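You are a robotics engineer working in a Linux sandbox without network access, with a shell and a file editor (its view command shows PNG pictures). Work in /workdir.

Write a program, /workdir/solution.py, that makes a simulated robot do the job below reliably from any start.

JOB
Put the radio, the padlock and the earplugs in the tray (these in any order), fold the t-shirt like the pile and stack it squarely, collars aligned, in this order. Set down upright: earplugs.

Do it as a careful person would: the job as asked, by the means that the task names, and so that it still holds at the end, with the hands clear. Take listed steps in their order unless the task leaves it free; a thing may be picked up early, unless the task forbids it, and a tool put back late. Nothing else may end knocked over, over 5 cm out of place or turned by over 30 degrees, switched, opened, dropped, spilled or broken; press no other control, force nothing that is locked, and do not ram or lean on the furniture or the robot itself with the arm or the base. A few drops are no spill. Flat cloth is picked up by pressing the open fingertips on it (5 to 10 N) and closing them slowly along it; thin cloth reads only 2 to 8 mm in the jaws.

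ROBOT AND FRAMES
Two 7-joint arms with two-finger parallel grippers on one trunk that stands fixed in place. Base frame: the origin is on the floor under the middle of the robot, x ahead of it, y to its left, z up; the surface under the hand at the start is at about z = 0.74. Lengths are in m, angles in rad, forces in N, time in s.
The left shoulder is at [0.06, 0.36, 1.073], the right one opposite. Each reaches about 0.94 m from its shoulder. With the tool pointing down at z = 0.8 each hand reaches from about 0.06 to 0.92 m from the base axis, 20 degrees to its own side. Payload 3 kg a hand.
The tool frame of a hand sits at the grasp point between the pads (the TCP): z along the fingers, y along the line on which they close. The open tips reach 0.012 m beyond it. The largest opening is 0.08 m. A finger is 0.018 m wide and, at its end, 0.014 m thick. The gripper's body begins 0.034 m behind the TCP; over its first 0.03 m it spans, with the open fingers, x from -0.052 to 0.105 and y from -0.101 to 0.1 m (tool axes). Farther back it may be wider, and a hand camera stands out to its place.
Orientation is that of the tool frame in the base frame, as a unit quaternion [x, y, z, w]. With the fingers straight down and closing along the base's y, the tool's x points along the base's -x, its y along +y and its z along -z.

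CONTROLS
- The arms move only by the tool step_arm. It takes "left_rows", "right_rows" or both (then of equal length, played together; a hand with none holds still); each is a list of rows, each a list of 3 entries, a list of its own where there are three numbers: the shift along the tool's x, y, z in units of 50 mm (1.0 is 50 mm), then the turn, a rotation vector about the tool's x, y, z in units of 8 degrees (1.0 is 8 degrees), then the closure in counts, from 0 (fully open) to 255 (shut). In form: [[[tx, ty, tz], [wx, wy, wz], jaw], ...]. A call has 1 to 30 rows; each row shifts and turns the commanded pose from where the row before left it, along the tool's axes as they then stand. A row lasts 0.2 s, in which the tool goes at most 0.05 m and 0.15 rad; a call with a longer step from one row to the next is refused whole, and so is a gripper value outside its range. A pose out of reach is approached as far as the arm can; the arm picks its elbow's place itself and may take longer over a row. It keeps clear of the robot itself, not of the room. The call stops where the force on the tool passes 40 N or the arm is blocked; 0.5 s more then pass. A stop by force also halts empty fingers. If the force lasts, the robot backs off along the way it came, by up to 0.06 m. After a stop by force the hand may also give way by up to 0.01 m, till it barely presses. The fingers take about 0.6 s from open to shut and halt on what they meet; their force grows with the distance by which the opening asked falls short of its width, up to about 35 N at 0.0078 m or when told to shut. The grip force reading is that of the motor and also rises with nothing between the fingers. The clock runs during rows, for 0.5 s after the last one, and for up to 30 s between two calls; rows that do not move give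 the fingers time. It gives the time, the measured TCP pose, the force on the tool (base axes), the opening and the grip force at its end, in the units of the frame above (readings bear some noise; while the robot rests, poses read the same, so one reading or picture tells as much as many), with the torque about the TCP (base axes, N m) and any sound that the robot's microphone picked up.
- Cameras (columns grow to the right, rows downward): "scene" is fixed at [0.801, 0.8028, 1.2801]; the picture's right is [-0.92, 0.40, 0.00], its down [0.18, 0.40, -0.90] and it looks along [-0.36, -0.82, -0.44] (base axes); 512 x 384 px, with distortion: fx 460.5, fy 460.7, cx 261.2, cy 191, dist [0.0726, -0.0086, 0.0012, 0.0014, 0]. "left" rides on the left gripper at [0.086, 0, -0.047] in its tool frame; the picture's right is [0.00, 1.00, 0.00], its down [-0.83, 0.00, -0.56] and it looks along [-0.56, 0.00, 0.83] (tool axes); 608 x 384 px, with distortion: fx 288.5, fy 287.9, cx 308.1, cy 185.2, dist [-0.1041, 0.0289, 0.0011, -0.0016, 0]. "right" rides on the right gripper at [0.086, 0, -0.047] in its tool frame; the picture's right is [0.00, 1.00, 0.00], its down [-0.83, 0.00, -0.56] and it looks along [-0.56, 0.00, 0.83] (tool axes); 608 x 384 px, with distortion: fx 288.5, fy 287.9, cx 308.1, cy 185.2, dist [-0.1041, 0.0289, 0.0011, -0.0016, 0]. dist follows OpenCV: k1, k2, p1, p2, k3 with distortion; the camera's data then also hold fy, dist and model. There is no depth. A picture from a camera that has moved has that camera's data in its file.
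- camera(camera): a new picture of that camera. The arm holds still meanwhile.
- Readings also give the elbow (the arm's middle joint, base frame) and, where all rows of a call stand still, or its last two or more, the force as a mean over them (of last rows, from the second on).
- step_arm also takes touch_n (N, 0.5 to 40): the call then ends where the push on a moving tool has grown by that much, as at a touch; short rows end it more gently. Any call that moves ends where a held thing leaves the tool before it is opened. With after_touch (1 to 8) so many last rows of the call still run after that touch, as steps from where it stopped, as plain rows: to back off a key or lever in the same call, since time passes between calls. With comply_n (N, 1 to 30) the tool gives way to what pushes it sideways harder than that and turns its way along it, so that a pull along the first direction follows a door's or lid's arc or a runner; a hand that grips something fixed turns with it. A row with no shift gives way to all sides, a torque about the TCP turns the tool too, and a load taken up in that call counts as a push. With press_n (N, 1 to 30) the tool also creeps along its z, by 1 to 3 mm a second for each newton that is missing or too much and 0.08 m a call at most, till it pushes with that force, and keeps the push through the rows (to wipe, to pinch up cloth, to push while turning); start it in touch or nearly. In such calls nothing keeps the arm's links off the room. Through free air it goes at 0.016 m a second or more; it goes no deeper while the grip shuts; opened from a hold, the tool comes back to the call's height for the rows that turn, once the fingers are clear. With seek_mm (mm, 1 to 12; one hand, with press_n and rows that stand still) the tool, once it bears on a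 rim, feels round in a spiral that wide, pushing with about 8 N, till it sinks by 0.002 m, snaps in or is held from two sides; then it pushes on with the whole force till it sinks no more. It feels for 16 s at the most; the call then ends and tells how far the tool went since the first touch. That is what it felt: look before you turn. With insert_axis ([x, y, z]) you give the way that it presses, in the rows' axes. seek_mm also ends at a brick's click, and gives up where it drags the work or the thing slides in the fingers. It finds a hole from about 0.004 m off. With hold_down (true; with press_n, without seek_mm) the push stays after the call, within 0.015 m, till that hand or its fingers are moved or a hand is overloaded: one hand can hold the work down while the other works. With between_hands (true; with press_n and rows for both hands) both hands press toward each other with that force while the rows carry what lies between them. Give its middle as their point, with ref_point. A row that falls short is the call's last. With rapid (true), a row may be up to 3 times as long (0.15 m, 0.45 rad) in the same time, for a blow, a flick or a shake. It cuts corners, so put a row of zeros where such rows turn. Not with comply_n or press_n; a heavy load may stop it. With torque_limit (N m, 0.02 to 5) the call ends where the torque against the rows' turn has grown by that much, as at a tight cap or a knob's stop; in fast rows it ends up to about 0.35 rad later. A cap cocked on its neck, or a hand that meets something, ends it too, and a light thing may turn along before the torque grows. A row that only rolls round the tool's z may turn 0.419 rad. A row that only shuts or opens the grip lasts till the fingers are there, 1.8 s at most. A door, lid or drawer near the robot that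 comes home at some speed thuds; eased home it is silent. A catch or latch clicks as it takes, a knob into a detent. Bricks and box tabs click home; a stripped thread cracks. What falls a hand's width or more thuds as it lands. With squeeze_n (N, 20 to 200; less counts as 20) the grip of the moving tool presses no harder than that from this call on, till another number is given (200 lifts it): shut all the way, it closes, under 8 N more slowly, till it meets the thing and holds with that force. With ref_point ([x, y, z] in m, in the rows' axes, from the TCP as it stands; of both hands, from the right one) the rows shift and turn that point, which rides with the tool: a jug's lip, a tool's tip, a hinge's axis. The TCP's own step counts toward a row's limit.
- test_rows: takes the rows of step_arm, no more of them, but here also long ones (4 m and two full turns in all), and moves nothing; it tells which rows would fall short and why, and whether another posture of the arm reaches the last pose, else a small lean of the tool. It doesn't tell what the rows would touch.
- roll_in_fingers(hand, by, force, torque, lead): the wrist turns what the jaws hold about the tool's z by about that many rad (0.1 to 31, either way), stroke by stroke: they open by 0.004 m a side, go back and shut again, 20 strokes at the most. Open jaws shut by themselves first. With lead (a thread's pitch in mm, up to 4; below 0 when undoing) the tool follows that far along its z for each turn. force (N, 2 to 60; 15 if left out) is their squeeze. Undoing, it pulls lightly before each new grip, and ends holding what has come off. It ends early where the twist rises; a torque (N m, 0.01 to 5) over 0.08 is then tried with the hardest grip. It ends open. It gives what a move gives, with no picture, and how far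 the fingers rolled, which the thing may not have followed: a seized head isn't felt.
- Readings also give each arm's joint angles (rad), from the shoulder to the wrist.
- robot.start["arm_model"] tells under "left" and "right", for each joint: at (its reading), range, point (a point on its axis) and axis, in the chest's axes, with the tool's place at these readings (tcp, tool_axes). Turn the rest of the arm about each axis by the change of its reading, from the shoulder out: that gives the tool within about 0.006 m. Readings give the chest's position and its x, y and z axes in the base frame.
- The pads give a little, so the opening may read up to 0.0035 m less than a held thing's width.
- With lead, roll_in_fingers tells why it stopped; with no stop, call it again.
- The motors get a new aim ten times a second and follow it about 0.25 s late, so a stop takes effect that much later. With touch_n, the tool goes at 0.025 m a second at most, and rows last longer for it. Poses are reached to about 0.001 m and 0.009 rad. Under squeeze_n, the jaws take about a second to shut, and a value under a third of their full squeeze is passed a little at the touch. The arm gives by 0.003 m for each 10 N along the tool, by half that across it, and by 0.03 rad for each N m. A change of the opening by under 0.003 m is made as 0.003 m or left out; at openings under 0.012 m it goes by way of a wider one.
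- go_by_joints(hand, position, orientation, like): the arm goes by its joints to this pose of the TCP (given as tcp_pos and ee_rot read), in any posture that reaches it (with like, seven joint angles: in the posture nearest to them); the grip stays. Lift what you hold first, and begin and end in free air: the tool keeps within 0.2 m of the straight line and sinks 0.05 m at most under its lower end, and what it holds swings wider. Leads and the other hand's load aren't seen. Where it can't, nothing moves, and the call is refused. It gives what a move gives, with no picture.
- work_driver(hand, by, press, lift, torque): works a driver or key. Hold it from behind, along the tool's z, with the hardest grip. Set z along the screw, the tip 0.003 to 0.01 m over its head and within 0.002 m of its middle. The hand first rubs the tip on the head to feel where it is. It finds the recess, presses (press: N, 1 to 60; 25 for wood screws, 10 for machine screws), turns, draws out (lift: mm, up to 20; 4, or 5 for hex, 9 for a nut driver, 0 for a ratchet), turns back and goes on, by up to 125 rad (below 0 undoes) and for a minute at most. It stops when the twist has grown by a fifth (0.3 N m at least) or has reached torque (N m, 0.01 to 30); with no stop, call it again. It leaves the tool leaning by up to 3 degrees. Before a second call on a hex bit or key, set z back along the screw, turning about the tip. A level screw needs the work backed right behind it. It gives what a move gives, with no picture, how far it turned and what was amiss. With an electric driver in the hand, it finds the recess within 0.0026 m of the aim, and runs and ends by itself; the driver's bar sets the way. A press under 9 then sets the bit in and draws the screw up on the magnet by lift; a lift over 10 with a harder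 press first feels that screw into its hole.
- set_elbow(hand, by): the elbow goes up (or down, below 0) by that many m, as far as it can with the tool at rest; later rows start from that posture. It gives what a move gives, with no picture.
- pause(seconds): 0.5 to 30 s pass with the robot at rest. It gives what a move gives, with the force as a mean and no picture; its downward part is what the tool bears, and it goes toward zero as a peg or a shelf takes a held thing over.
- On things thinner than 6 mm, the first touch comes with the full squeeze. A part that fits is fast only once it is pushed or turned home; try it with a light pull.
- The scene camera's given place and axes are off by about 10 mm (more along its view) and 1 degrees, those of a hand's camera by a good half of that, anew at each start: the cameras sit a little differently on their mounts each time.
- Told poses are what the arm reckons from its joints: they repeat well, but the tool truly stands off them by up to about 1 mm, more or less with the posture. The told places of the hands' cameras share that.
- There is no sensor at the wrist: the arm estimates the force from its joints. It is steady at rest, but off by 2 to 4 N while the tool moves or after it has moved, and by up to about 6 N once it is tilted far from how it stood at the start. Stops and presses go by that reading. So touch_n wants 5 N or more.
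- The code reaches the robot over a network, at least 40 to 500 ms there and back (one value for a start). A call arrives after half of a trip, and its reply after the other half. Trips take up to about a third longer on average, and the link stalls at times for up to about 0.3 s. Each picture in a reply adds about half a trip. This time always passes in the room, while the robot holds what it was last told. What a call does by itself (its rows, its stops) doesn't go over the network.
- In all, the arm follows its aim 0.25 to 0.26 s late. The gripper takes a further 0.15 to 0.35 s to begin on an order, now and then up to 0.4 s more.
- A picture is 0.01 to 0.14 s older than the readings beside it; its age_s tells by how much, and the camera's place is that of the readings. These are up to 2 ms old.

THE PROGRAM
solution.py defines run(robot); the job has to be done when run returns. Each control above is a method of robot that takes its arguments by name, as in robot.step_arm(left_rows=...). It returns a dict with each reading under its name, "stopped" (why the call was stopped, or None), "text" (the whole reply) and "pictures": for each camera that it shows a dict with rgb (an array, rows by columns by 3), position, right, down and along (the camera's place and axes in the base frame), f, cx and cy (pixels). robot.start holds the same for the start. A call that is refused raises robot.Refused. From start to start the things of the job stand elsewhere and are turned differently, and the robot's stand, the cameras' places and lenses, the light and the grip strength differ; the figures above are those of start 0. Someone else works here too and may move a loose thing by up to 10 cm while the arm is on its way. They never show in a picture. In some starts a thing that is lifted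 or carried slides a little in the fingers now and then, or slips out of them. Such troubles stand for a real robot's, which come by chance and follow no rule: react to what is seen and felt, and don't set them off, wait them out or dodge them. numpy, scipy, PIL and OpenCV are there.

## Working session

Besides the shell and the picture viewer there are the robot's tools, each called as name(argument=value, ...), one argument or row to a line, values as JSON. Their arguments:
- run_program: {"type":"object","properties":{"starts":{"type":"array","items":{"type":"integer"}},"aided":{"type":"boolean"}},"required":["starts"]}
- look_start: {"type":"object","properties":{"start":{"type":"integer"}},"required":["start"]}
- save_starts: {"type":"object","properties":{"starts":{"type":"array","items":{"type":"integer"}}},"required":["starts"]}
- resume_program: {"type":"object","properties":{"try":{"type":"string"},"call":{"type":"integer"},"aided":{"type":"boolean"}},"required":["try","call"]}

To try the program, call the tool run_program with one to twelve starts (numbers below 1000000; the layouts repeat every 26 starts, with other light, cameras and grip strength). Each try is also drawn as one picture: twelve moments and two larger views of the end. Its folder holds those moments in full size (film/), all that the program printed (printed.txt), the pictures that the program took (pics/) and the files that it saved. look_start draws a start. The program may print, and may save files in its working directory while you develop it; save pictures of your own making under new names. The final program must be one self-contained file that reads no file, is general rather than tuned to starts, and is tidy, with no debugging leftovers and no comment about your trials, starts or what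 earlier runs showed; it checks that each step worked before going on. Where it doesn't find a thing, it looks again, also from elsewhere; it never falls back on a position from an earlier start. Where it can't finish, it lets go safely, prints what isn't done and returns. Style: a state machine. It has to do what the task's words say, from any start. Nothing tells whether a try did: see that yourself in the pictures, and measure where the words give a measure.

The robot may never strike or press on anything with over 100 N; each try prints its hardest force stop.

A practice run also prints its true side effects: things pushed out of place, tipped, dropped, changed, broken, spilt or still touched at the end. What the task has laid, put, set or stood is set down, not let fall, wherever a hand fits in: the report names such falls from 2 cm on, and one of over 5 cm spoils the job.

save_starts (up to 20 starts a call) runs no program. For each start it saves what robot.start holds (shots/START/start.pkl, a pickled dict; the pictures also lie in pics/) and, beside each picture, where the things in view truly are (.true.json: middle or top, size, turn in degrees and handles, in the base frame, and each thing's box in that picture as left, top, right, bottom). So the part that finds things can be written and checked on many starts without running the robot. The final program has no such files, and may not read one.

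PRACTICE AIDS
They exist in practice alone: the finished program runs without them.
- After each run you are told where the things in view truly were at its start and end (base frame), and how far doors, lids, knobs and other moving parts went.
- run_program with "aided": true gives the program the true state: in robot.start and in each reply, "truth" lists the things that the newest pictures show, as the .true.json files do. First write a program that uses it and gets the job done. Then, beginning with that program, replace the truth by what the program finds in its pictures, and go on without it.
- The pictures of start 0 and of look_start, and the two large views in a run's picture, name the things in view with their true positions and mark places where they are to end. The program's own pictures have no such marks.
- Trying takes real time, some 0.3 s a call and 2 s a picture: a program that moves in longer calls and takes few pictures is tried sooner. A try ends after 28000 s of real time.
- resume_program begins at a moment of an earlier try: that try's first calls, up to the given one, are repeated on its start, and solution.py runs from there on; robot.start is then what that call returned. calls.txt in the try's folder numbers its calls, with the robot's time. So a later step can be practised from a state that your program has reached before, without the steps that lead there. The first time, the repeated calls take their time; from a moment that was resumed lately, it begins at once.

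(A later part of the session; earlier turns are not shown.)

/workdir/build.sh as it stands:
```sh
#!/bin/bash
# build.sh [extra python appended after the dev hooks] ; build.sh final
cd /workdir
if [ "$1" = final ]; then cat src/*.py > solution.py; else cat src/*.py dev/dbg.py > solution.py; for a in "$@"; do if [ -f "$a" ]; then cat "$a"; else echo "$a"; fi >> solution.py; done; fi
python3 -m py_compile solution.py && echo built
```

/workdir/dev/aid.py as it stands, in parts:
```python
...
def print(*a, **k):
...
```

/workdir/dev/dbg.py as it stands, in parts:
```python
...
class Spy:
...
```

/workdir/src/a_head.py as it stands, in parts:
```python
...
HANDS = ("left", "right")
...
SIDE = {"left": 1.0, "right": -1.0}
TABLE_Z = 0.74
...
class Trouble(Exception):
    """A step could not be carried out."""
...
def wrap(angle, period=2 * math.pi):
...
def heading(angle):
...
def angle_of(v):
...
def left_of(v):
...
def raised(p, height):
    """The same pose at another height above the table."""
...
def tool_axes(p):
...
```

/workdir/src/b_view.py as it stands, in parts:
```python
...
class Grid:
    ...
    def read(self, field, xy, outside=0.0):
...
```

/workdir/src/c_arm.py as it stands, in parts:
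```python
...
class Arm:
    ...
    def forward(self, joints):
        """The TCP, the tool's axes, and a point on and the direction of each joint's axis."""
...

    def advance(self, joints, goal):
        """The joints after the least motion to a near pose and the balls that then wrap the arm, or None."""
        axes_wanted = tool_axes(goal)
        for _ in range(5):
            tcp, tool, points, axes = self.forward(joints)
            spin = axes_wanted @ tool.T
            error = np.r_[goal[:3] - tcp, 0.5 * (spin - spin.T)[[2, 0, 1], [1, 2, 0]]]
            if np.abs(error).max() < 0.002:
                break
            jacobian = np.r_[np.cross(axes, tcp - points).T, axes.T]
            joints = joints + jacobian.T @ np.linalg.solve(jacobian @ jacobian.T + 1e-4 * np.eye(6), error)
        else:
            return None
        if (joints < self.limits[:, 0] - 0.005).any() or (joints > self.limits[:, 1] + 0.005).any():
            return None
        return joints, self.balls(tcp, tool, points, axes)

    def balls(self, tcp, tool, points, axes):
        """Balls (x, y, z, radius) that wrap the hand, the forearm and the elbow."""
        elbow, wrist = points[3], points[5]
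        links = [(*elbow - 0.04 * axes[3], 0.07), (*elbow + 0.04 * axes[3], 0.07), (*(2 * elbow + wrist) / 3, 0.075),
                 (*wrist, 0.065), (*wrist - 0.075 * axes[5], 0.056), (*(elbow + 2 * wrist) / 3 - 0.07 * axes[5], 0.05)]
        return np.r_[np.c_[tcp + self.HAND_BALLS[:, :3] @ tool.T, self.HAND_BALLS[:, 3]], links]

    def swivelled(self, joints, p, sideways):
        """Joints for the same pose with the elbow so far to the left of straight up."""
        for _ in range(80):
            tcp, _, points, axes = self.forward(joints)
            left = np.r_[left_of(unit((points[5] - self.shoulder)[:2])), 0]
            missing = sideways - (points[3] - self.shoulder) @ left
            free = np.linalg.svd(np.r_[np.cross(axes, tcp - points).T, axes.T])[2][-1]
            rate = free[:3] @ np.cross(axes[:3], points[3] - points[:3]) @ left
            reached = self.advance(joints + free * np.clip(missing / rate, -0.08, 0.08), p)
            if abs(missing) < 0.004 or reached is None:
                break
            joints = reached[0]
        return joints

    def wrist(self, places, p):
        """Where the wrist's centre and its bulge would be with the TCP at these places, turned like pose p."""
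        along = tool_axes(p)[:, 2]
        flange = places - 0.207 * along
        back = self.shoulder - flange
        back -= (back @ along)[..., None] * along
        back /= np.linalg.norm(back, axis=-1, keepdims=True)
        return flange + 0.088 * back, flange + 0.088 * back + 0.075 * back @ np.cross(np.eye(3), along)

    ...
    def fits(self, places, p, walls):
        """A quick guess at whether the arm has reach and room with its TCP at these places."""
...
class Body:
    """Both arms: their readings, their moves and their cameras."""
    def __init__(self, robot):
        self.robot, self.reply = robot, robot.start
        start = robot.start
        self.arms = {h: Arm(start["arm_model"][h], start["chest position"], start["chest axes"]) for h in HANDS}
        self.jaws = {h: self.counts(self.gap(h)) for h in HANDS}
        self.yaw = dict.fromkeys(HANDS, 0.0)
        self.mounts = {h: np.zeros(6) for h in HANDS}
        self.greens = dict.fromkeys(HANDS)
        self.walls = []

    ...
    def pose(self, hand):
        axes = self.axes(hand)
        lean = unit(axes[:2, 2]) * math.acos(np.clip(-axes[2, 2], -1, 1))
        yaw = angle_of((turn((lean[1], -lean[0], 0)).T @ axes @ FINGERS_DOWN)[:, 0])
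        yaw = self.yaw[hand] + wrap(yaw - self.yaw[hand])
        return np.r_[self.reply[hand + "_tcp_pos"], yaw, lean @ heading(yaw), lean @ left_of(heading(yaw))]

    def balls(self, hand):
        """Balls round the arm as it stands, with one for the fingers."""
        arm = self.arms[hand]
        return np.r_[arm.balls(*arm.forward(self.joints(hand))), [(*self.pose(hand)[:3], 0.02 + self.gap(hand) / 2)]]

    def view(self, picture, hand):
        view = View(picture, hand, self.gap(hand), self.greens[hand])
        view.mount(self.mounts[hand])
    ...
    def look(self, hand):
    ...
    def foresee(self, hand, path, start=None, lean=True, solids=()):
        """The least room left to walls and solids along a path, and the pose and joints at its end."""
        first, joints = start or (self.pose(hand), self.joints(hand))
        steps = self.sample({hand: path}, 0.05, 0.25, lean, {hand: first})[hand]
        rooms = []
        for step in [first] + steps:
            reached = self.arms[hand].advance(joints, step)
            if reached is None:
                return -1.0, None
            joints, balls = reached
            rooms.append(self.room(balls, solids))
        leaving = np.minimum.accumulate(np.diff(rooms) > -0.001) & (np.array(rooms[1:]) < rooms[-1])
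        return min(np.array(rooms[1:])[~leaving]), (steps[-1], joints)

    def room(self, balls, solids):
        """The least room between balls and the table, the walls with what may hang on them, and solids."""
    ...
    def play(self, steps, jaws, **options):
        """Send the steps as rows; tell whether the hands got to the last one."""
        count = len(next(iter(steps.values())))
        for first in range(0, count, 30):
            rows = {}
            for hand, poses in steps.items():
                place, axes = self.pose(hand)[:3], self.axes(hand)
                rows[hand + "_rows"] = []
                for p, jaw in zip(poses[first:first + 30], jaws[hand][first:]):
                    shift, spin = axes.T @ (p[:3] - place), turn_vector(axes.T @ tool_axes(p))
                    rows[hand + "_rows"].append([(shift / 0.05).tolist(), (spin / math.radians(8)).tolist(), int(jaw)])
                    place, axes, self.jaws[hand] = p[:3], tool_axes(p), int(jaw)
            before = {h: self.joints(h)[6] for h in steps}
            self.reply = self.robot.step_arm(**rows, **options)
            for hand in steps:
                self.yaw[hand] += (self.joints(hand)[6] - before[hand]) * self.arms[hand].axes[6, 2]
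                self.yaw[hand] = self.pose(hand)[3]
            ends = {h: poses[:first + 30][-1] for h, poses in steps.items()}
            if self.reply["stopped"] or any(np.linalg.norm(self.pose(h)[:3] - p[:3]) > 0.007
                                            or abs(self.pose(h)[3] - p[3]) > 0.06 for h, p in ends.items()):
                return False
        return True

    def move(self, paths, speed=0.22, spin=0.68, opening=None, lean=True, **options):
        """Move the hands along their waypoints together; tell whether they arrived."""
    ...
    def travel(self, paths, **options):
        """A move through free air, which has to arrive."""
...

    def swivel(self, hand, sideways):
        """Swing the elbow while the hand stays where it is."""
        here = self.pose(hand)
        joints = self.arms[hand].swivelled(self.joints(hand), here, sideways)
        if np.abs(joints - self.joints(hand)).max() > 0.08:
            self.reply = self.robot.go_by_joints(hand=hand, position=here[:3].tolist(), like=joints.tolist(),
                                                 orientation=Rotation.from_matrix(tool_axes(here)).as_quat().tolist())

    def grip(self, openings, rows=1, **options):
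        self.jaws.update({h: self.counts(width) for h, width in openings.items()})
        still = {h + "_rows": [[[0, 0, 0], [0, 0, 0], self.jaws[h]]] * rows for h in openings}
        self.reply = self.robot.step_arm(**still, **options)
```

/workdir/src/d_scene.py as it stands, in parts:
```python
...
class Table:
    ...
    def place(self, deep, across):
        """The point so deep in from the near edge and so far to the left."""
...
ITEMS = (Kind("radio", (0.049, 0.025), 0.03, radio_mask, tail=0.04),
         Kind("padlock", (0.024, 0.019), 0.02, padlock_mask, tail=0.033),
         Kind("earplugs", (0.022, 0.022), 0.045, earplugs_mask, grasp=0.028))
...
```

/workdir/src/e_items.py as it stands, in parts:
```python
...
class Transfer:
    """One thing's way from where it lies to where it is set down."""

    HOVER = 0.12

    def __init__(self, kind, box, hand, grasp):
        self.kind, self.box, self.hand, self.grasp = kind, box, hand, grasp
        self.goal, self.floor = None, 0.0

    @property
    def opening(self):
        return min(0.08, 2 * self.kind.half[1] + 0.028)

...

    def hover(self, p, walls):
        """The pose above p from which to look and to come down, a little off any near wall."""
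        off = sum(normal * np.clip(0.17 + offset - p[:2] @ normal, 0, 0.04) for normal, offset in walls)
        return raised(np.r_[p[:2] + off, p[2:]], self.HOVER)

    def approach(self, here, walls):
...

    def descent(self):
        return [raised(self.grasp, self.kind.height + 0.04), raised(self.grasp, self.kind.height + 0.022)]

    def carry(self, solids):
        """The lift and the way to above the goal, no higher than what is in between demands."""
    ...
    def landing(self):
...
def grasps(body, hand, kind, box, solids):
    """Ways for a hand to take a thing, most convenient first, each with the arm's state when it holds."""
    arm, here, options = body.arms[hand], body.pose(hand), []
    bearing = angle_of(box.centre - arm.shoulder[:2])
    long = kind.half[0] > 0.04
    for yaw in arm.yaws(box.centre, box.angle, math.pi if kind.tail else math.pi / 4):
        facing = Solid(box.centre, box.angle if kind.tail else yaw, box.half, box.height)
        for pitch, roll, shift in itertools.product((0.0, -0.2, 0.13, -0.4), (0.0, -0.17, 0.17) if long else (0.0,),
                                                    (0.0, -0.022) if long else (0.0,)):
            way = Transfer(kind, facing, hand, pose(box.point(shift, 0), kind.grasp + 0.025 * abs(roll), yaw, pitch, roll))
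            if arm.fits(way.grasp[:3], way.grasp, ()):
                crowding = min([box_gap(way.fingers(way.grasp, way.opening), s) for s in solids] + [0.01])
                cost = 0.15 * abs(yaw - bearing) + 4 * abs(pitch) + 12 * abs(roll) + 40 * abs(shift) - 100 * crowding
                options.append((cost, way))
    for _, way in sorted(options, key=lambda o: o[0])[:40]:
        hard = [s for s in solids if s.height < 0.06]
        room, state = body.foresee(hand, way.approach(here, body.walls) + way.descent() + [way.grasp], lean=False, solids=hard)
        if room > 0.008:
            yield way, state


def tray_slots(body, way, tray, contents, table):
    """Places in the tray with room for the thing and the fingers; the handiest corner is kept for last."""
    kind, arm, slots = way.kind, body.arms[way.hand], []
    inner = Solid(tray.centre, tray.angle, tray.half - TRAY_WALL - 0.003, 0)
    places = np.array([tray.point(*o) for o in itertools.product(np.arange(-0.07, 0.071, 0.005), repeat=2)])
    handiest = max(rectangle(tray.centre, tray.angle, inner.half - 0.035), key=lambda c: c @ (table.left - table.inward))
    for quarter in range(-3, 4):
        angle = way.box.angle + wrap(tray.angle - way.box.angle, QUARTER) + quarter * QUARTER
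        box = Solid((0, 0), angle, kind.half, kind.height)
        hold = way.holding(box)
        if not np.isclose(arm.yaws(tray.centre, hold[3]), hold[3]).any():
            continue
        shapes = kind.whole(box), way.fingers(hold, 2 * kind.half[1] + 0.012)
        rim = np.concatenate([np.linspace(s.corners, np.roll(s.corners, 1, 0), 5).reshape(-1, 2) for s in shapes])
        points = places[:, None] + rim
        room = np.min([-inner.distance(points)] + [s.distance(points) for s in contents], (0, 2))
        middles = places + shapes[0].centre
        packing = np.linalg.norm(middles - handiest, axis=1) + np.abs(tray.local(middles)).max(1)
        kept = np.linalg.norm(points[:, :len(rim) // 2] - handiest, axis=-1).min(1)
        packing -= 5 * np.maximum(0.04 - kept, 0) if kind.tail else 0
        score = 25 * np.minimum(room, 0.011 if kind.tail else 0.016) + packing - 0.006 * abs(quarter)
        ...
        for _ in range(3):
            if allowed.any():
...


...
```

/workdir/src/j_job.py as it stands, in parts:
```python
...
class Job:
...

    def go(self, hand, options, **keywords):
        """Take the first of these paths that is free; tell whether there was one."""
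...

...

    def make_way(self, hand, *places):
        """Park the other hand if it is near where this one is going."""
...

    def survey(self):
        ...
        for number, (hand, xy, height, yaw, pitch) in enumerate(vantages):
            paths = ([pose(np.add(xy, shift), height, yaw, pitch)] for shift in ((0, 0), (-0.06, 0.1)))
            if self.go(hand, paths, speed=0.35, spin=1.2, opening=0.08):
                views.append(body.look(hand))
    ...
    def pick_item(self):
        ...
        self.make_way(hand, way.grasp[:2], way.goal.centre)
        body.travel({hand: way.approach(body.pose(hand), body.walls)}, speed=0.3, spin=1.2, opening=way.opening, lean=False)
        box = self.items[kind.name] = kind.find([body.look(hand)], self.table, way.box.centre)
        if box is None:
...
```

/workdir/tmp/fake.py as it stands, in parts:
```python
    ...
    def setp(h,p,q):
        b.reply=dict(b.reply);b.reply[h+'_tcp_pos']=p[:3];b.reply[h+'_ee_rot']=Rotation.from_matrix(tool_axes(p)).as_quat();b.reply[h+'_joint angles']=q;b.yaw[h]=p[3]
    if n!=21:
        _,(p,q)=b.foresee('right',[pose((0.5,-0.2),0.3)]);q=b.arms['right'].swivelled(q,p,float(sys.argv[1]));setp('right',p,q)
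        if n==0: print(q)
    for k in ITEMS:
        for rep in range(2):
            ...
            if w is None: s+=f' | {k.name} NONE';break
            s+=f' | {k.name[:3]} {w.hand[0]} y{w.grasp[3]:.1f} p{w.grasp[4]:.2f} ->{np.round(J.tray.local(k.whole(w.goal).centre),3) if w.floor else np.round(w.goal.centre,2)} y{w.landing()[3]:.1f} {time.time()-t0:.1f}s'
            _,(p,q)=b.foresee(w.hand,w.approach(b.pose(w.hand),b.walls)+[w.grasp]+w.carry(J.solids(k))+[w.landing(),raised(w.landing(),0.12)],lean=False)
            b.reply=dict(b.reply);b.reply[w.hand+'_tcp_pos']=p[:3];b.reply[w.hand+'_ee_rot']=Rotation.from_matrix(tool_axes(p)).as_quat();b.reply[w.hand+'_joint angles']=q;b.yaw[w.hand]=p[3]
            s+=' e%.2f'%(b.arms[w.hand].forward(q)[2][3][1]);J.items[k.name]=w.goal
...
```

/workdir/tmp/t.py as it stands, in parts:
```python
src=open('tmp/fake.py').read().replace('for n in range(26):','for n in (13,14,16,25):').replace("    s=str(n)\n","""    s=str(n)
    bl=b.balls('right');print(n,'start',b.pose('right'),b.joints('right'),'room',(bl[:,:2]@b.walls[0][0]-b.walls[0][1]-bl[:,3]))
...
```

```bash
cd /workdir && python3 - <<'E'
s=open('src/c_arm.py').read()
old=s[s.index("    def advance(self, joints, goal):"):s.index("    def balls(self, tcp")]
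s=s.replace(old,'''    def advance(self, joints, goal, free=np.ones(7), rounds=5):
        """The joints after the least motion of the free ones to a pose, and the arm's balls there; or None."""
        axes_wanted = tool_axes(goal)
        for _ in range(rounds):
            tcp, tool, points, axes = self.forward(joints)
            spin = axes_wanted @ tool.T
            error = np.r_[goal[:3] - tcp, 0.5 * (spin - spin.T)[[2, 0, 1], [1, 2, 0]]]
            if np.abs(error).max() < 0.002:
                inside = (joints > self.limits[:, 0] - 0.005) & (joints < self.limits[:, 1] + 0.005)
                return (joints, self.balls(tcp, tool, points, axes)) if inside.all() else None
            jacobian = np.r_[np.cross(axes, tcp - points).T, axes.T] * free
            step = jacobian.T @ np.linalg.solve(jacobian @ jacobian.T + 1e-4 * np.eye(6), error)
            joints = joints + step * min(1.0, 0.5 / np.abs(step).max())
        return None

    def posture(self, goal, twist=0.0):
        """Joints for a pose with the elbow up, twisted to the left by so much; or None."""
        bearing = angle_of(goal[:2] - self.shoulder[:2])
        seed = np.array([bearing + twist, 0.3, -twist, 1.9, 0.0, 0.9, goal[3] - bearing])
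        seed[[0, 2, 6]] *= np.sign(self.axes[[0, 2, 6], 2])
        reached = self.advance(seed, goal, np.array([1, 1, 0, 1, 1, 1, 1]), 20)
        return reached and reached[0]

''')
old=s[s.index("    def swivelled("):s.index("    def wrist(self")]
s=s.replace(old,'')
old=s[s.index("    def swivel(self"):s.index("    def grip(self")]
s=s.replace(old,'''    def swing_room(self, hand, joints, solids=()):
        """The least room on the way to these joints when all of them turn evenly."""
        arm, first = self.arms[hand], self.joints(hand)
        way = np.linspace(first, joints, 3 + int(np.abs(joints - first).max() / 0.25))
        return self.least([self.room(arm.balls(*arm.forward(q)), solids) for q in way])

    def swing(self, hand, goal, joints):
        """Go to a pose by the joints, in the posture given."""
        self.reply = self.robot.go_by_joints(hand=hand, position=goal[:3].tolist(), like=joints.tolist(),
                                             orientation=Rotation.from_matrix(tool_axes(goal)).as_quat().tolist())
        if self.reply["stopped"] or np.linalg.norm(self.pose(hand)[:3] - goal[:3]) > 0.01:
            raise Trouble(f"the arm did not get there ({self.reply['stopped']})")

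    def grip(self''').replace("    def grip(self    def grip(self","    def grip(self")
s=s.replace('''        leaving = np.minimum.accumulate(np.diff(rooms) > -0.001) & (np.array(rooms[1:]) < rooms[-1])
        return min(np.array(rooms[1:])[~leaving]), (steps[-1], joints)
''','''        return self.least(rooms), (steps[-1], joints)

    @staticmethod
    def least(rooms):
        """The least of these rooms, but for a first stretch on which the arm only gets out of a tight place."""
        first = next((i for i in range(1, len(rooms)) if rooms[i] < rooms[i - 1] - 0.001), len(rooms) - 1)
        return min(rooms[first:])
''')
s=s.replace('''        self.yaw = dict.fromkeys(HANDS, 0.0)
''','')
s=s.replace('''        yaw = self.yaw[hand] + wrap(yaw - self.yaw[hand])
''','''        arm = self.arms[hand]
        rough = (angle_of(self.reply[hand + "_tcp_pos"][:2] - arm.shoulder[:2])
                 + self.joints(hand)[6] * np.sign(arm.axes[6, 2]))
        yaw = rough + wrap(yaw - rough)
''')
s=s.replace('''            before = {h: self.joints(h)[6] for h in steps}
''','').replace('''            for hand in steps:
                self.yaw[hand] += (self.joints(hand)[6] - before[hand]) * self.arms[hand].axes[6, 2]
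                self.yaw[hand] = self.pose(hand)[3]
''','')
open('src/c_arm.py','w').write(s)
E
grep -n "def grip" src/c_arm.py
cat > dev/x1.py <<'E'
def run(robot):
    b=Body(Spy(robot))
    for h,p,tw in (("left",pose((0.42,0.16),0.58,0,-0.25),0),("left",pose((0.58,0.25),0.4,-1.3,-0.15),0),("left",pose((0.5,0.3),0.42,1.2,-0.15),0),("left",pose((0.5,0.3),0.2,-3.1,-0.2),0),("left",pose((0.4,0.4),0.3,0,0),0),
                   ("right",pose((0.6,-0.3),0.2,0,0),0.6),("right",pose((0.5,-0.1),0.2,2.5,0),0.9),("right",pose((0.7,-0.3),0.2,0,0),0.0)):
        q=b.arms[h].posture(p,tw); q0=b.joints(h); c=b.reply["clock"]
        b.swing(h,p,q)
        print(h,"dq %.2f dt %.1f"%(np.abs(q-q0).max(),b.reply["clock"]-c),b.joints(h)-q,b.pose(h)-p,b.reply[h+"_elbow"])
    print(b.reply["text"])
    for speed,spin in ((0.22,0.68),(0.35,1.2),(0.5,2.0)):
        for p in (pose((0.5,0.4),0.5,-2.0),pose((0.5,0.2),0.2,0)):
            c=b.reply["clock"];ok=b.move({"left":[p]},speed=speed,spin=spin);print(speed,ok,"%.1f"%(b.reply["clock"]-c),b.pose("left")-p)
E
./build.sh dev/x1.py
```

```text
249:    def grip(self, openings, rows=1, **options):
built
```

run_program(
  starts=[9],
  aided=true,
)

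```text
start 9: the program ran to its end; ended at 46 s after 14 calls; force stops 0; side effects: none; picture: runs/006_start9/film.png
truly, at the start (base frame, m): radio middle [0.457, -0.486, 0.755], turned -180.0 degrees; shirt tray top [0.69, -0.65, 0.744], turned -90.0 degrees; padlock middle [0.575, -0.361, 0.75], turned 135.0 degrees; earplugs middle [0.562, -0.021, 0.762], turned 49.0 degrees; blue t-shirt middle [0.667, -0.166, 0.77], its own corners (two of the hem, then the upper outer ends) [[0.601, -0.119, 0.742], [0.646, -0.188, 0.744], [0.625, -0.241, 0.741], [0.647, -0.063, 0.741]], the middle of its top edge [0.75, -0.224, 0.749], 18% lying open; folded blue t-shirt middle [0.685, 0.224, 0.771], turned -92.0 degrees; folded blue t-shirt middle [0.694, 0.225, 0.75], turned -95.0 degrees
truly, at the end (base frame, m): radio middle [0.457, -0.486, 0.755], turned -180.0 degrees; padlock middle [0.575, -0.361, 0.75], turned 135.0 degrees; earplugs middle [0.562, -0.021, 0.762], turned 49.0 degrees; blue t-shirt middle [0.667, -0.166, 0.77], its own corners (two of the hem, then the upper outer ends) [[0.601, -0.119, 0.742], [0.646, -0.188, 0.744], [0.625, -0.241, 0.741], [0.647, -0.063, 0.741]], the middle of its top edge [0.75, -0.224, 0.749], 18% lying open; folded blue t-shirt middle [0.685, 0.224, 0.771], turned -92.0 degrees; folded blue t-shirt middle [0.694, 0.225, 0.75], turned -95.0 degrees; licence key case middle [0.62, 0.407, 0.748], turned 3.0 degrees; tray middle [0.69, -0.65, 0.76], turned -90.0 degrees
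left dq 0.95 dt 2.1 [ 0.061 -0.003 -0.051  0.003 -0.01  -0.006  0.014] [ 0.    -0.     0.     0.004  0.003 -0.002] [0.065, 0.362, 1.3999]
left dq 1.50 dt 2.8 [ 0.133 -0.001 -0.133 -0.001 -0.001  0.004  0.001] [-0.    -0.     0.    -0.001  0.004 -0.003] [0.1269, 0.345, 1.392]
left dq 2.25 dt 3.8 [-0.01  -0.002  0.009  0.001  0.004 -0.    -0.003] [-0.    -0.     0.    -0.     0.     0.001] [0.032, 0.3607, 1.398]
left dq 4.12 dt 6.3 [ 0.058 -0.002 -0.061  0.    -0.021  0.007  0.018] [-0.001 -0.     0.     0.005  0.004  0.001] [0.0938, 0.3581, 1.3981]
left dq 2.75 dt 4.6 [ 0.001 -0.004 -0.003  0.003 -0.003 -0.002  0.004] [-0.001  0.001  0.     0.002  0.004  0.002] [-0.0561, 0.3472, 1.3782]
right dq 1.14 dt 2.6 [-0.031  0.001  0.031 -0.008 -0.008  0.008  0.008] [ 0.001  0.    -0.    -0.002 -0.006 -0.   ] [0.1898, -0.3129, 1.3688]
right dq 2.08 dt 3.6 [-0.081 -0.011  0.085  0.001 -0.028 -0.003  0.024] [-0.     0.001 -0.    -0.001 -0.003  0.001] [0.1389, -0.2811, 1.3801]
right dq 2.15 dt 3.7 [-0.004  0.001  0.003  0.     0.002  0.001 -0.   ] [-0.    -0.    -0.     0.    -0.002  0.004] [0.2648, -0.3411, 1.327]
clock: 29.5
left_tcp_pos: [0.4004, 0.4001, 1.0396]
left_ee_rot: [0.0, 1.0, 0.001, 0.002]
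left_contact_force: [-0.1, 0.0, -1.1]
left_moment: [-0.08, 0.04, -0.01]
left_finger_gap: 0.08
left_grip_force: 0.0
left_joint angles: [-0.113, -0.62, -0.002, 2.744, -0.003, 1.014, -0.113]
left_elbow: [-0.0549, 0.3471, 1.3779]
right_tcp_pos: [0.6999, -0.3002, 0.9399]
right_ee_rot: [0.0, 1.0, 0.002, -0.001]
right_contact_force: [0.3, 1.1, -0.9]
right_moment: [-0.09, 0.17, 0.09]
right_finger_gap: 0.08
right_grip_force: 0.0
right_joint angles: [0.089, 0.426, 0.003, 1.833, 0.002, 0.885, 0.093]
right_elbow: [0.2648, -0.3411, 1.327]
chest position: [0.0, 0.0001, 1.073]
chest axes: [[1.0, 0.0, -0.0001], [0.0, 1.0, -0.0001], [0.0001, 0.0001, 1.0]]
0.22 True 3.6 [ 0.     0.    -0.    -0.003  0.005 -0.003]
0.22 True 3.6 [ 0.001  0.001 -0.     0.006  0.004  0.006]
0.35 True 2.6 [ 0.001  0.002 -0.001 -0.007  0.009  0.004]
0.35 True 2.4 [ 0.001  0.001 -0.001  0.012 -0.006  0.008]
0.5 True 1.8 [-0.     0.001 -0.001 -0.01   0.006  0.006]
0.5 True 2.0 [ 0.001  0.001 -0.001  0.002 -0.002  0.006]
```

```bash
cd /workdir && python3 - <<'E'
s=open('src/e_items.py').read()
old=s[s.index("    def hover(self, p, walls):"):s.index("    def descent(self):")]
s=s.replace(old,'''    def above(self, height, walls):
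        """A pose above the grasp, the farther off a near wall the higher it is."""
        off = sum(normal * np.clip(0.2 + offset - self.grasp[:2] @ normal, 0, height - 0.08) for normal, offset in walls)
        return raised(np.r_[self.grasp[:2] + off, self.grasp[2:]], height)

''')
s=s.replace('''    HOVER = 0.12
''','''    ENTRY, HOVER = 0.18, 0.12
''').replace("self.goal, self.floor = None, 0.0","self.twist, self.goal, self.floor = 0.0, None, 0.0")
s=s.replace("arm, here, options = body.arms[hand], body.pose(hand), []","arm, options = body.arms[hand], []")
old=s[s.index("    for _, way in sorted(options"):s.index("def tray_slots")]
s=s.replace(old,'''    hard = [s for s in solids if s.height < 0.06]
    away = sum(normal @ left_of(heading(bearing)) for normal, offset in body.walls
               if arm.shoulder[:2] @ normal - offset < 0.4)
    for _, way in sorted(options, key=lambda o: o[0])[:40]:
        entry, path = way.above(way.ENTRY, body.walls), [way.above(way.HOVER, body.walls), *way.descent(), way.grasp]
        for way.twist in (0.6 * np.sign(away), np.sign(away)) if abs(away) > 0.3 else (0.0,):
            joints = arm.posture(entry, way.twist)
            room, state = (-1, None) if joints is None else body.foresee(hand, path, (entry, joints), False, hard)
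            if room > 0.008:
                yield way, state


''')
open('src/e_items.py','w').write(s)

s=open('src/j_job.py').read()
old=s[s.index("    def go(self, hand"):s.index("    def make_way(")]
s=s.replace(old,'''    def go(self, hand, goals, twist=0.0):
        """Bring the empty hand through free air to the first of these poses it can get to; tell whether it did."""
        body, solids = self.body, [s for s in (self.tray, self.pile, self.heap) if s is not None]
        here = body.pose(hand)
        for goal in goals:
            joints = body.arms[hand].posture(goal, twist)
            if joints is None or body.room(body.arms[hand].balls(*body.arms[hand].forward(joints)), solids) < 0.01:
                continue
            if here[2] < TABLE_Z + 0.16:
                body.travel({hand: [raised(here, 0.17)]})
            if np.linalg.norm(goal - here) < 0.15 and np.abs(joints - body.joints(hand)).max() < 0.3:
                body.travel({hand: [goal]})
                return True
            for inward in (0.0, 0.1, 0.1):
                here = body.pose(hand)
                if inward and body.walls:
                    normal = min(body.walls, key=lambda w: here[:2] @ w[0] - w[1])[0]
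                    body.travel({hand: [here + np.r_[inward * normal, 0, 0, 0, 0]]})
                if body.swing_room(hand, joints, solids) > 0.008:
                    body.swing(hand, goal, joints)
                    return True
        return False

    def park(self, hand):
        here, home = self.body.pose(hand), self.shoulders[hand][:2]
        if np.linalg.norm(here[:2] - home - (0.36, 0)) > 0.1 or here[2] < TABLE_Z + 0.19:
            yaw = np.clip(here[3], -1.5, 1.5)
            self.go(hand, [pose(home + (ahead, SIDE[hand] * out), 0.34, yaw)
                           for ahead, out in ((0.36, 0.04), (0.36, -0.04), (0.3, -0.14))])

    def overlook(self, xy, height=0.3, hands=None):
        """A picture from above a place, by a hand that can get there; None if neither can."""
        for hand in hands or sorted(HANDS, key=lambda h: np.linalg.norm(self.shoulders[h][:2] - xy)):
            bearing = angle_of(xy - self.shoulders[hand][:2])
            yaws = [self.body.pose(hand)[3]] + [bearing - SIDE[hand] * k * 0.8 for k in range(4)]
            goals = [pose(xy + (0.06 - back * height) * heading(yaw), height, yaw, pitch)
                     for back, pitch in ((0.15, -0.25), (0.5, 0.0)) for yaw in yaws]
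            goals = [g for g in goals if self.body.arms[hand].fits(g[:3], g, self.body.walls)]
            if goals:
                self.make_way(hand, xy)
                if self.go(hand, goals):
                    return self.body.look(hand)
        return None

''')
s=s.replace('''            paths = ([pose(np.add(xy, shift), height, yaw, pitch)] for shift in ((0, 0), (-0.06, 0.1)))
            if self.go(hand, paths, speed=0.35, spin=1.2, opening=0.08):''','''            if self.go(hand, [pose(np.add(xy, shift), height, yaw, pitch) for shift in ((0, 0), (-0.06, 0.1))]):''')
s=s.replace('''        body.travel({hand: way.approach(body.pose(hand), body.walls)}, speed=0.3, spin=1.2, opening=way.opening, lean=False)
''','''        if not self.go(hand, [way.above(way.ENTRY, body.walls)], way.twist):
            raise Trouble(f"no free way to the {kind.name}")
        body.travel({hand: [way.above(way.HOVER, body.walls)]}, opening=way.opening, lean=False)
''')
open('src/j_job.py','w').write(s)
s=open('tmp/fake.py').read()
a=s.index("    if n!=21:");b=s.index("    for k in ITEMS:")
s=s[:a]+s[b:]
s=s.replace(";b.yaw[h]=p[3]","").replace(";b.yaw[w.hand]=p[3]","")
s=s.replace("b.foresee(w.hand,w.approach(b.pose(w.hand),b.walls)+[w.grasp]+w.carry(J.solids(k))+[w.landing(),raised(w.landing(),0.12)],lean=False)","b.foresee(w.hand,[w.grasp]+w.carry(J.solids(k))+[w.landing(),raised(w.landing(),0.12)],(w.above(0.18,b.walls),b.arms[w.hand].posture(w.above(0.18,b.walls),w.twist)),lean=False)")
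s=s.replace("p{w.grasp[4]:.2f}","p{w.grasp[4]:.1f},{w.grasp[5]:.1f} t{w.twist}")
open('tmp/fake.py','w').write(s)
E
PYTHONPATH=$PYTHONPATH:tmp python3 tmp/fake.py | sed 's/p0.0,0.0 //g; s/ e-\?0\...//g'
```

```text
0 | rad r y1.3 t0.6 ->[ 0.035 -0.01 ] y1.6 0.1s | pad r y1.2 t0.6 ->[-0.048 -0.035] y3.1 0.1s | ear r y4.2 p-0.2,0.0 t0.6 ->[-0.045  0.015] y1.6 0.1s
1 | rad r y-1.4 t0.6 ->[ 0.035 -0.01 ] y-1.6 0.1s | pad r y0.5 t0.6 ->[-0.048 -0.035] y0.0 0.1s | ear r y0.9 t0.6 ->[-0.045  0.015] y1.6 0.1s
2 | rad r y0.3 t0.6 ->[ 0.02 -0.03] y-0.0 0.1s | pad r y-0.0 t0.6 ->[0.045 0.044] y-1.6 0.1s | ear r y1.2 t0.6 ->[-0.035  0.055] y1.6 0.1s
3 | rad r y-1.4 t0.6 ->[ 0.035 -0.01 ] y-1.6 0.1s | pad r y0.9 t0.6 ->[-0.049 -0.035] y3.1 0.1s | ear l y0.2 t0.0 ->[0.41 0.23] y0.2 0.1s | ear r y1.0 t0.6 ->[-0.045  0.015] y1.6 0.1s
4 | rad r y1.2 t0.6 ->[ 0.035 -0.01 ] y1.6 0.1s | pad r y1.0 t0.6 ->[-0.048 -0.035] y0.0 0.1s | ear l y1.0 t0.0 ->[0.51 0.14] y1.0 0.1s | ear r y1.0 t0.6 ->[-0.045  0.015] y1.6 0.1s
5 | rad r y1.7 t0.6 ->[ 0.035 -0.01 ] y1.6 0.1s | pad r y-0.7 t0.6 ->[-0.046 -0.035] y0.0 0.1s | ear r y1.6 t0.6 ->[-0.045  0.015] y1.6 0.1s
6 | rad r y-0.9 t0.6 ->[ 0.035 -0.01 ] y-1.6 0.1s | pad r y-0.6 t0.6 ->[-0.048 -0.035] y0.0 0.1s | ear r y0.9 t0.6 ->[-0.045  0.015] y1.6 0.1s
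7 | rad r y1.8 t0.6 ->[ 0.035 -0.01 ] y1.6 0.1s | pad r y0.4 t0.6 ->[-0.048 -0.035] y-0.0 0.1s | ear r y1.0 p0.1,0.0 t0.6 ->[-0.045  0.015] y1.6 0.1s
8 | rad r y-0.5 t0.6 ->[ 0.02 -0.03] y0.0 0.1s | pad r y-0.6 t0.6 ->[0.045 0.044] y1.6 0.1s | ear r y1.0 t0.6 ->[-0.035  0.055] y1.6 0.1s
9 | rad r y-1.6 t0.0 ->[ 0.035 -0.01 ] y-1.6 0.1s | pad r y0.8 t0.0 ->[-0.046 -0.035] y0.0 0.1s | ear r y1.6 t0.0 ->[-0.045  0.015] y1.6 0.1s
10 | rad r y-0.3 t0.6 ->[ 0.02 -0.03] y0.0 0.1s | pad r y2.2 t0.6 ->[0.045 0.044] y-1.6 0.1s | ear r y1.1 t0.6 ->[-0.035  0.055] y1.6 0.1s
11 | rad r y1.0 t0.6 ->[ 0.035 -0.01 ] y1.6 0.1s | pad r y0.5 t0.6 ->[-0.046 -0.035] y0.0 0.1s | ear l y-0.4 t0.0 ->[0.46 0.2 ] y-0.4 0.1s | ear r y1.2 t0.6 ->[-0.045  0.015] y1.6 0.1s
12 | rad r y1.0 t0.6 ->[ 0.035 -0.01 ] y1.6 0.1s | pad r y0.5 t0.6 ->[-0.047 -0.035] y0.0 0.1s | ear r y0.8 t0.6 ->[-0.045  0.015] y-1.6 0.1s
13 | rad r y-1.4 t0.6 ->[ 0.035 -0.01 ] y-1.6 0.1s | pad r y1.4 t0.6 ->[-0.048 -0.035] y3.1 0.1s | ear r y0.4 t0.6 ->[-0.045  0.015] y-1.6 0.1s
14 | rad r y0.5 t0.6 ->[ 0.02 -0.03] y0.0 0.1s | pad r y-0.7 t0.6 ->[0.045 0.044] y1.6 0.1s | ear r y0.6 t0.6 ->[-0.035  0.055] y-1.6 0.1s
15 | rad r y-0.5 t0.6 ->[0.02 0.03] y-1.2 0.1s | pad r y-0.3 t0.6 ->[ 0.035 -0.044] y0.3 0.1s | ear r y1.3 t0.6 ->[-0.07 -0.03] y1.9 0.1s
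16 | rad r y0.3 t0.6 ->[ 0.02 -0.03] y0.0 0.1s | pad r y0.6 t0.6 ->[0.045 0.044] y-1.6 0.1s | ear r y0.6 t0.6 ->[-0.035  0.055] y-1.6 0.1s
17 | rad r y0.2 t0.6 ->[ 0.02 -0.03] y0.0 0.1s | pad r y-1.1 t0.6 ->[0.045 0.044] y1.6 0.1s | ear r y4.3 p-0.4,0.0 t0.6 ->[-0.035  0.055] y1.6 0.1s
18 | rad r y0.6 t0.6 ->[ 0.03 -0.01] y1.6 0.1s | pad r y-0.6 t0.6 ->[-0.048 -0.035] y0.0 0.1s | ear r y-0.6 t0.6 ->[-0.07  0.04] y0.0 0.1s
19 | rad r y-1.4 t0.6 ->[ 0.035 -0.01 ] y-1.6 0.1s | pad r y1.1 t0.6 ->[-0.048 -0.035] y0.0 0.1s | ear l y0.3 t0.0 ->[0.56 0.1 ] y0.3 0.1s | ear r y0.3 t0.6 ->[-0.045  0.015] y-1.6 0.1s
20 | rad r y-0.6 t0.6 ->[ 0.02 -0.03] y0.0 0.1s | pad r y-0.9 t0.6 ->[0.045 0.044] y1.6 0.1s | ear r y1.1 t0.6 ->[-0.035  0.055] y1.6 0.1s
21 | rad l y-0.6 t0.0 ->[-0.025  0.035] y0.8 0.1s | padlock NONE | earplugs NONE
22 | rad r y-0.3 t0.6 ->[ 0.02 -0.03] y0.0 0.1s | pad r y-0.6 t0.6 ->[0.045 0.044] y1.6 0.1s | ear r y1.1 p0.1,0.0 t0.6 ->[-0.035  0.055] y1.6 0.1s
23 | rad r y-1.7 t0.6 ->[ 0.035 -0.01 ] y-1.6 0.1s | pad r y-0.5 t0.6 ->[-0.048 -0.035] y0.0 0.1s | ear r y0.7 t0.6 ->[-0.045  0.015] y-1.6 0.1s
24 | rad r y0.7 t0.6 ->[ 0.02 -0.03] y0.0 0.1s | pad r y-0.3 t0.6 ->[0.045 0.044] y-1.6 0.1s | ear r y3.6 p-0.4,0.0 t0.6 ->[-0.035  0.055] y1.6 0.1s
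25 | radio NONE | pad r y1.5 t0.6 ->[ 0.047 -0.035] y0.0 0.1s | ear r y1.0 t0.6 ->[0.035 0.055] y1.6 0.1s
```

```bash
cd /workdir && ls -la . src dev tmp runs && cat build.sh && wc -l src/*.py dev/*.py
```

```text
.:
total 108
drwxr-xr-x 10 agent agent  4096 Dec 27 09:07 .
drwxr-xr-x 22 root  root   4096 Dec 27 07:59 ..
drwxr-xr-x  2 agent agent  4096 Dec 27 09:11 __pycache__
-rwxr-xr-x  1 agent agent   335 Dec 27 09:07 build.sh
drwxr-xr-x  2 agent agent  4096 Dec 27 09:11 dev
drwxr-xr-x  2 agent agent  4096 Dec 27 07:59 pics
drwxr-xr-x 22 agent agent  4096 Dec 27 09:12 runs
drwxr-xr-x 42 agent agent  4096 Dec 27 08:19 shots
-rw-r--r--  1 agent agent 62450 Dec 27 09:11 solution.py
drwxr-xr-x  2 agent agent  4096 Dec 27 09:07 src
drwxr-xr-x  3 agent agent  4096 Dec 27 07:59 start0
drwxr-xr-x  2 agent agent  4096 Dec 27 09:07 tmp

dev:
total 48
drwxr-xr-x  2 agent agent 4096 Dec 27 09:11 .
drwxr-xr-x 10 agent agent 4096 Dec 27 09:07 ..
-rw-r--r--  1 agent agent 4110 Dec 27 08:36 aid.py
-rw-r--r--  1 agent agent 4096 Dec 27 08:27 base.py
-rw-r--r--  1 agent agent 1547 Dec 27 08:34 cam.py
-rw-r--r--  1 agent agent 3570 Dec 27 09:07 dbg.py
-rw-r--r--  1 agent agent 1302 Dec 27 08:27 e1.py
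-rw-r--r--  1 agent agent  728 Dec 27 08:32 e2.py
-rw-r--r--  1 agent agent 4129 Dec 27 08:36 e3.py
-rw-r--r--  1 agent agent  907 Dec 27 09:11 x1.py

runs:
total 88
drwxr-xr-x 22 agent agent 4096 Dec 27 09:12 .
drwxr-xr-x 10 agent agent 4096 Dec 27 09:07 ..
drwxr-xr-x  4 agent agent 4096 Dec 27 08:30 003_start4
drwxr-xr-x  4 agent agent 4096 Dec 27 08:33 004_start0
drwxr-xr-x  4 agent agent 4096 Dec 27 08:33 004_start1
drwxr-xr-x  4 agent agent 4096 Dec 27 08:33 004_start12
drwxr-xr-x  4 agent agent 4096 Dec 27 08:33 004_start15
drwxr-xr-x  4 agent agent 4096 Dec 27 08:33 004_start17
drwxr-xr-x  4 agent agent 4096 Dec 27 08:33 004_start18
drwxr-xr-x  4 agent agent 4096 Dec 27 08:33 004_start19
drwxr-xr-x  4 agent agent 4096 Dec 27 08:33 004_start21
drwxr-xr-x  4 agent agent 4096 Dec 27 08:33 004_start25
drwxr-xr-x  4 agent agent 4096 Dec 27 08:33 004_start5
drwxr-xr-x  4 agent agent 4096 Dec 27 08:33 004_start6
drwxr-xr-x  4 agent agent 4096 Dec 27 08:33 004_start9
drwxr-xr-x  4 agent agent 4096 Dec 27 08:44 005_start12
drwxr-xr-x  4 agent agent 4096 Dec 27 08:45 005_start16
drwxr-xr-x  4 agent agent 4096 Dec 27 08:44 005_start17
drwxr-xr-x  4 agent agent 4096 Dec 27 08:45 005_start22
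drwxr-xr-x  4 agent agent 4096 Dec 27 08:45 005_start25
drwxr-xr-x  4 agent agent 4096 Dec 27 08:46 005_start3
drwxr-xr-x  4 agent agent 4096 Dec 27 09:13 006_start9

src:
total 76
drwxr-xr-x  2 agent agent  4096 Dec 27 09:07 .
drwxr-xr-x 10 agent agent  4096 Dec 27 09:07 ..
-rw-r--r--  1 agent agent  3517 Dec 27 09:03 a_head.py
-rw-r--r--  1 agent agent 10930 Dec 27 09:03 b_view.py
-rw-r--r--  1 agent agent 13478 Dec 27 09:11 c_arm.py
-rw-r--r--  1 agent agent 10950 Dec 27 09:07 d_scene.py
-rw-r--r--  1 agent agent  6963 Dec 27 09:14 e_items.py
-rw-r--r--  1 agent agent 13080 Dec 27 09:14 j_job.py

tmp:
total 1504
drwxr-xr-x  2 agent agent   4096 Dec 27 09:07 .
drwxr-xr-x 10 agent agent   4096 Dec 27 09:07 ..
-rw-r--r--  1 agent agent    869 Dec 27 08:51 L.py
-rw-r--r--  1 agent agent 895745 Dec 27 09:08 a.png
-rw-r--r--  1 agent agent 547182 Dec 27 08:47 b.png
-rw-r--r--  1 agent agent   2125 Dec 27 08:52 cal.pkl
-rw-r--r--  1 agent agent   1306 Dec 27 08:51 cal.py
-rw-r--r--  1 agent agent   1848 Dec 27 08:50 col.py
-rw-r--r--  1 agent agent   2022 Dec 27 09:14 fake.py
-rw-r--r--  1 agent agent   1892 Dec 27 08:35 ik.py
-rw-r--r--  1 agent agent   1010 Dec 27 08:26 mont.py
-rw-r--r--  1 agent agent    526 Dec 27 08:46 sh.py
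-rw-r--r--  1 agent agent    958 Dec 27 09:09 t.py
-rw-r--r--  1 agent agent   1066 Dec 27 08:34 top.py
-rw-r--r--  1 agent agent  41407 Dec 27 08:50 truth.pkl
#!/bin/bash
# build.sh [extra python appended after the dev hooks] ; build.sh final
cd /workdir
if [ "$1" = final ]; then cat src/*.py > solution.py; else cat src/*.py dev/dbg.py > solution.py; for a in "$@"; do if [ -f "$a" ]; then cat "$a"; else echo "$a"; fi >> solution.py; done; fi
python3 -m py_compile solution.py && echo built
  122 src/a_head.py
  234 src/b_view.py
  252 src/c_arm.py
  227 src/d_scene.py
  120 src/e_items.py
  263 src/j_job.py
   80 dev/aid.py
  114 dev/base.py
   36 dev/cam.py
   79 dev/dbg.py
   28 dev/e1.py
   16 dev/e2.py
   77 dev/e3.py
   11 dev/x1.py
 1659 total
```

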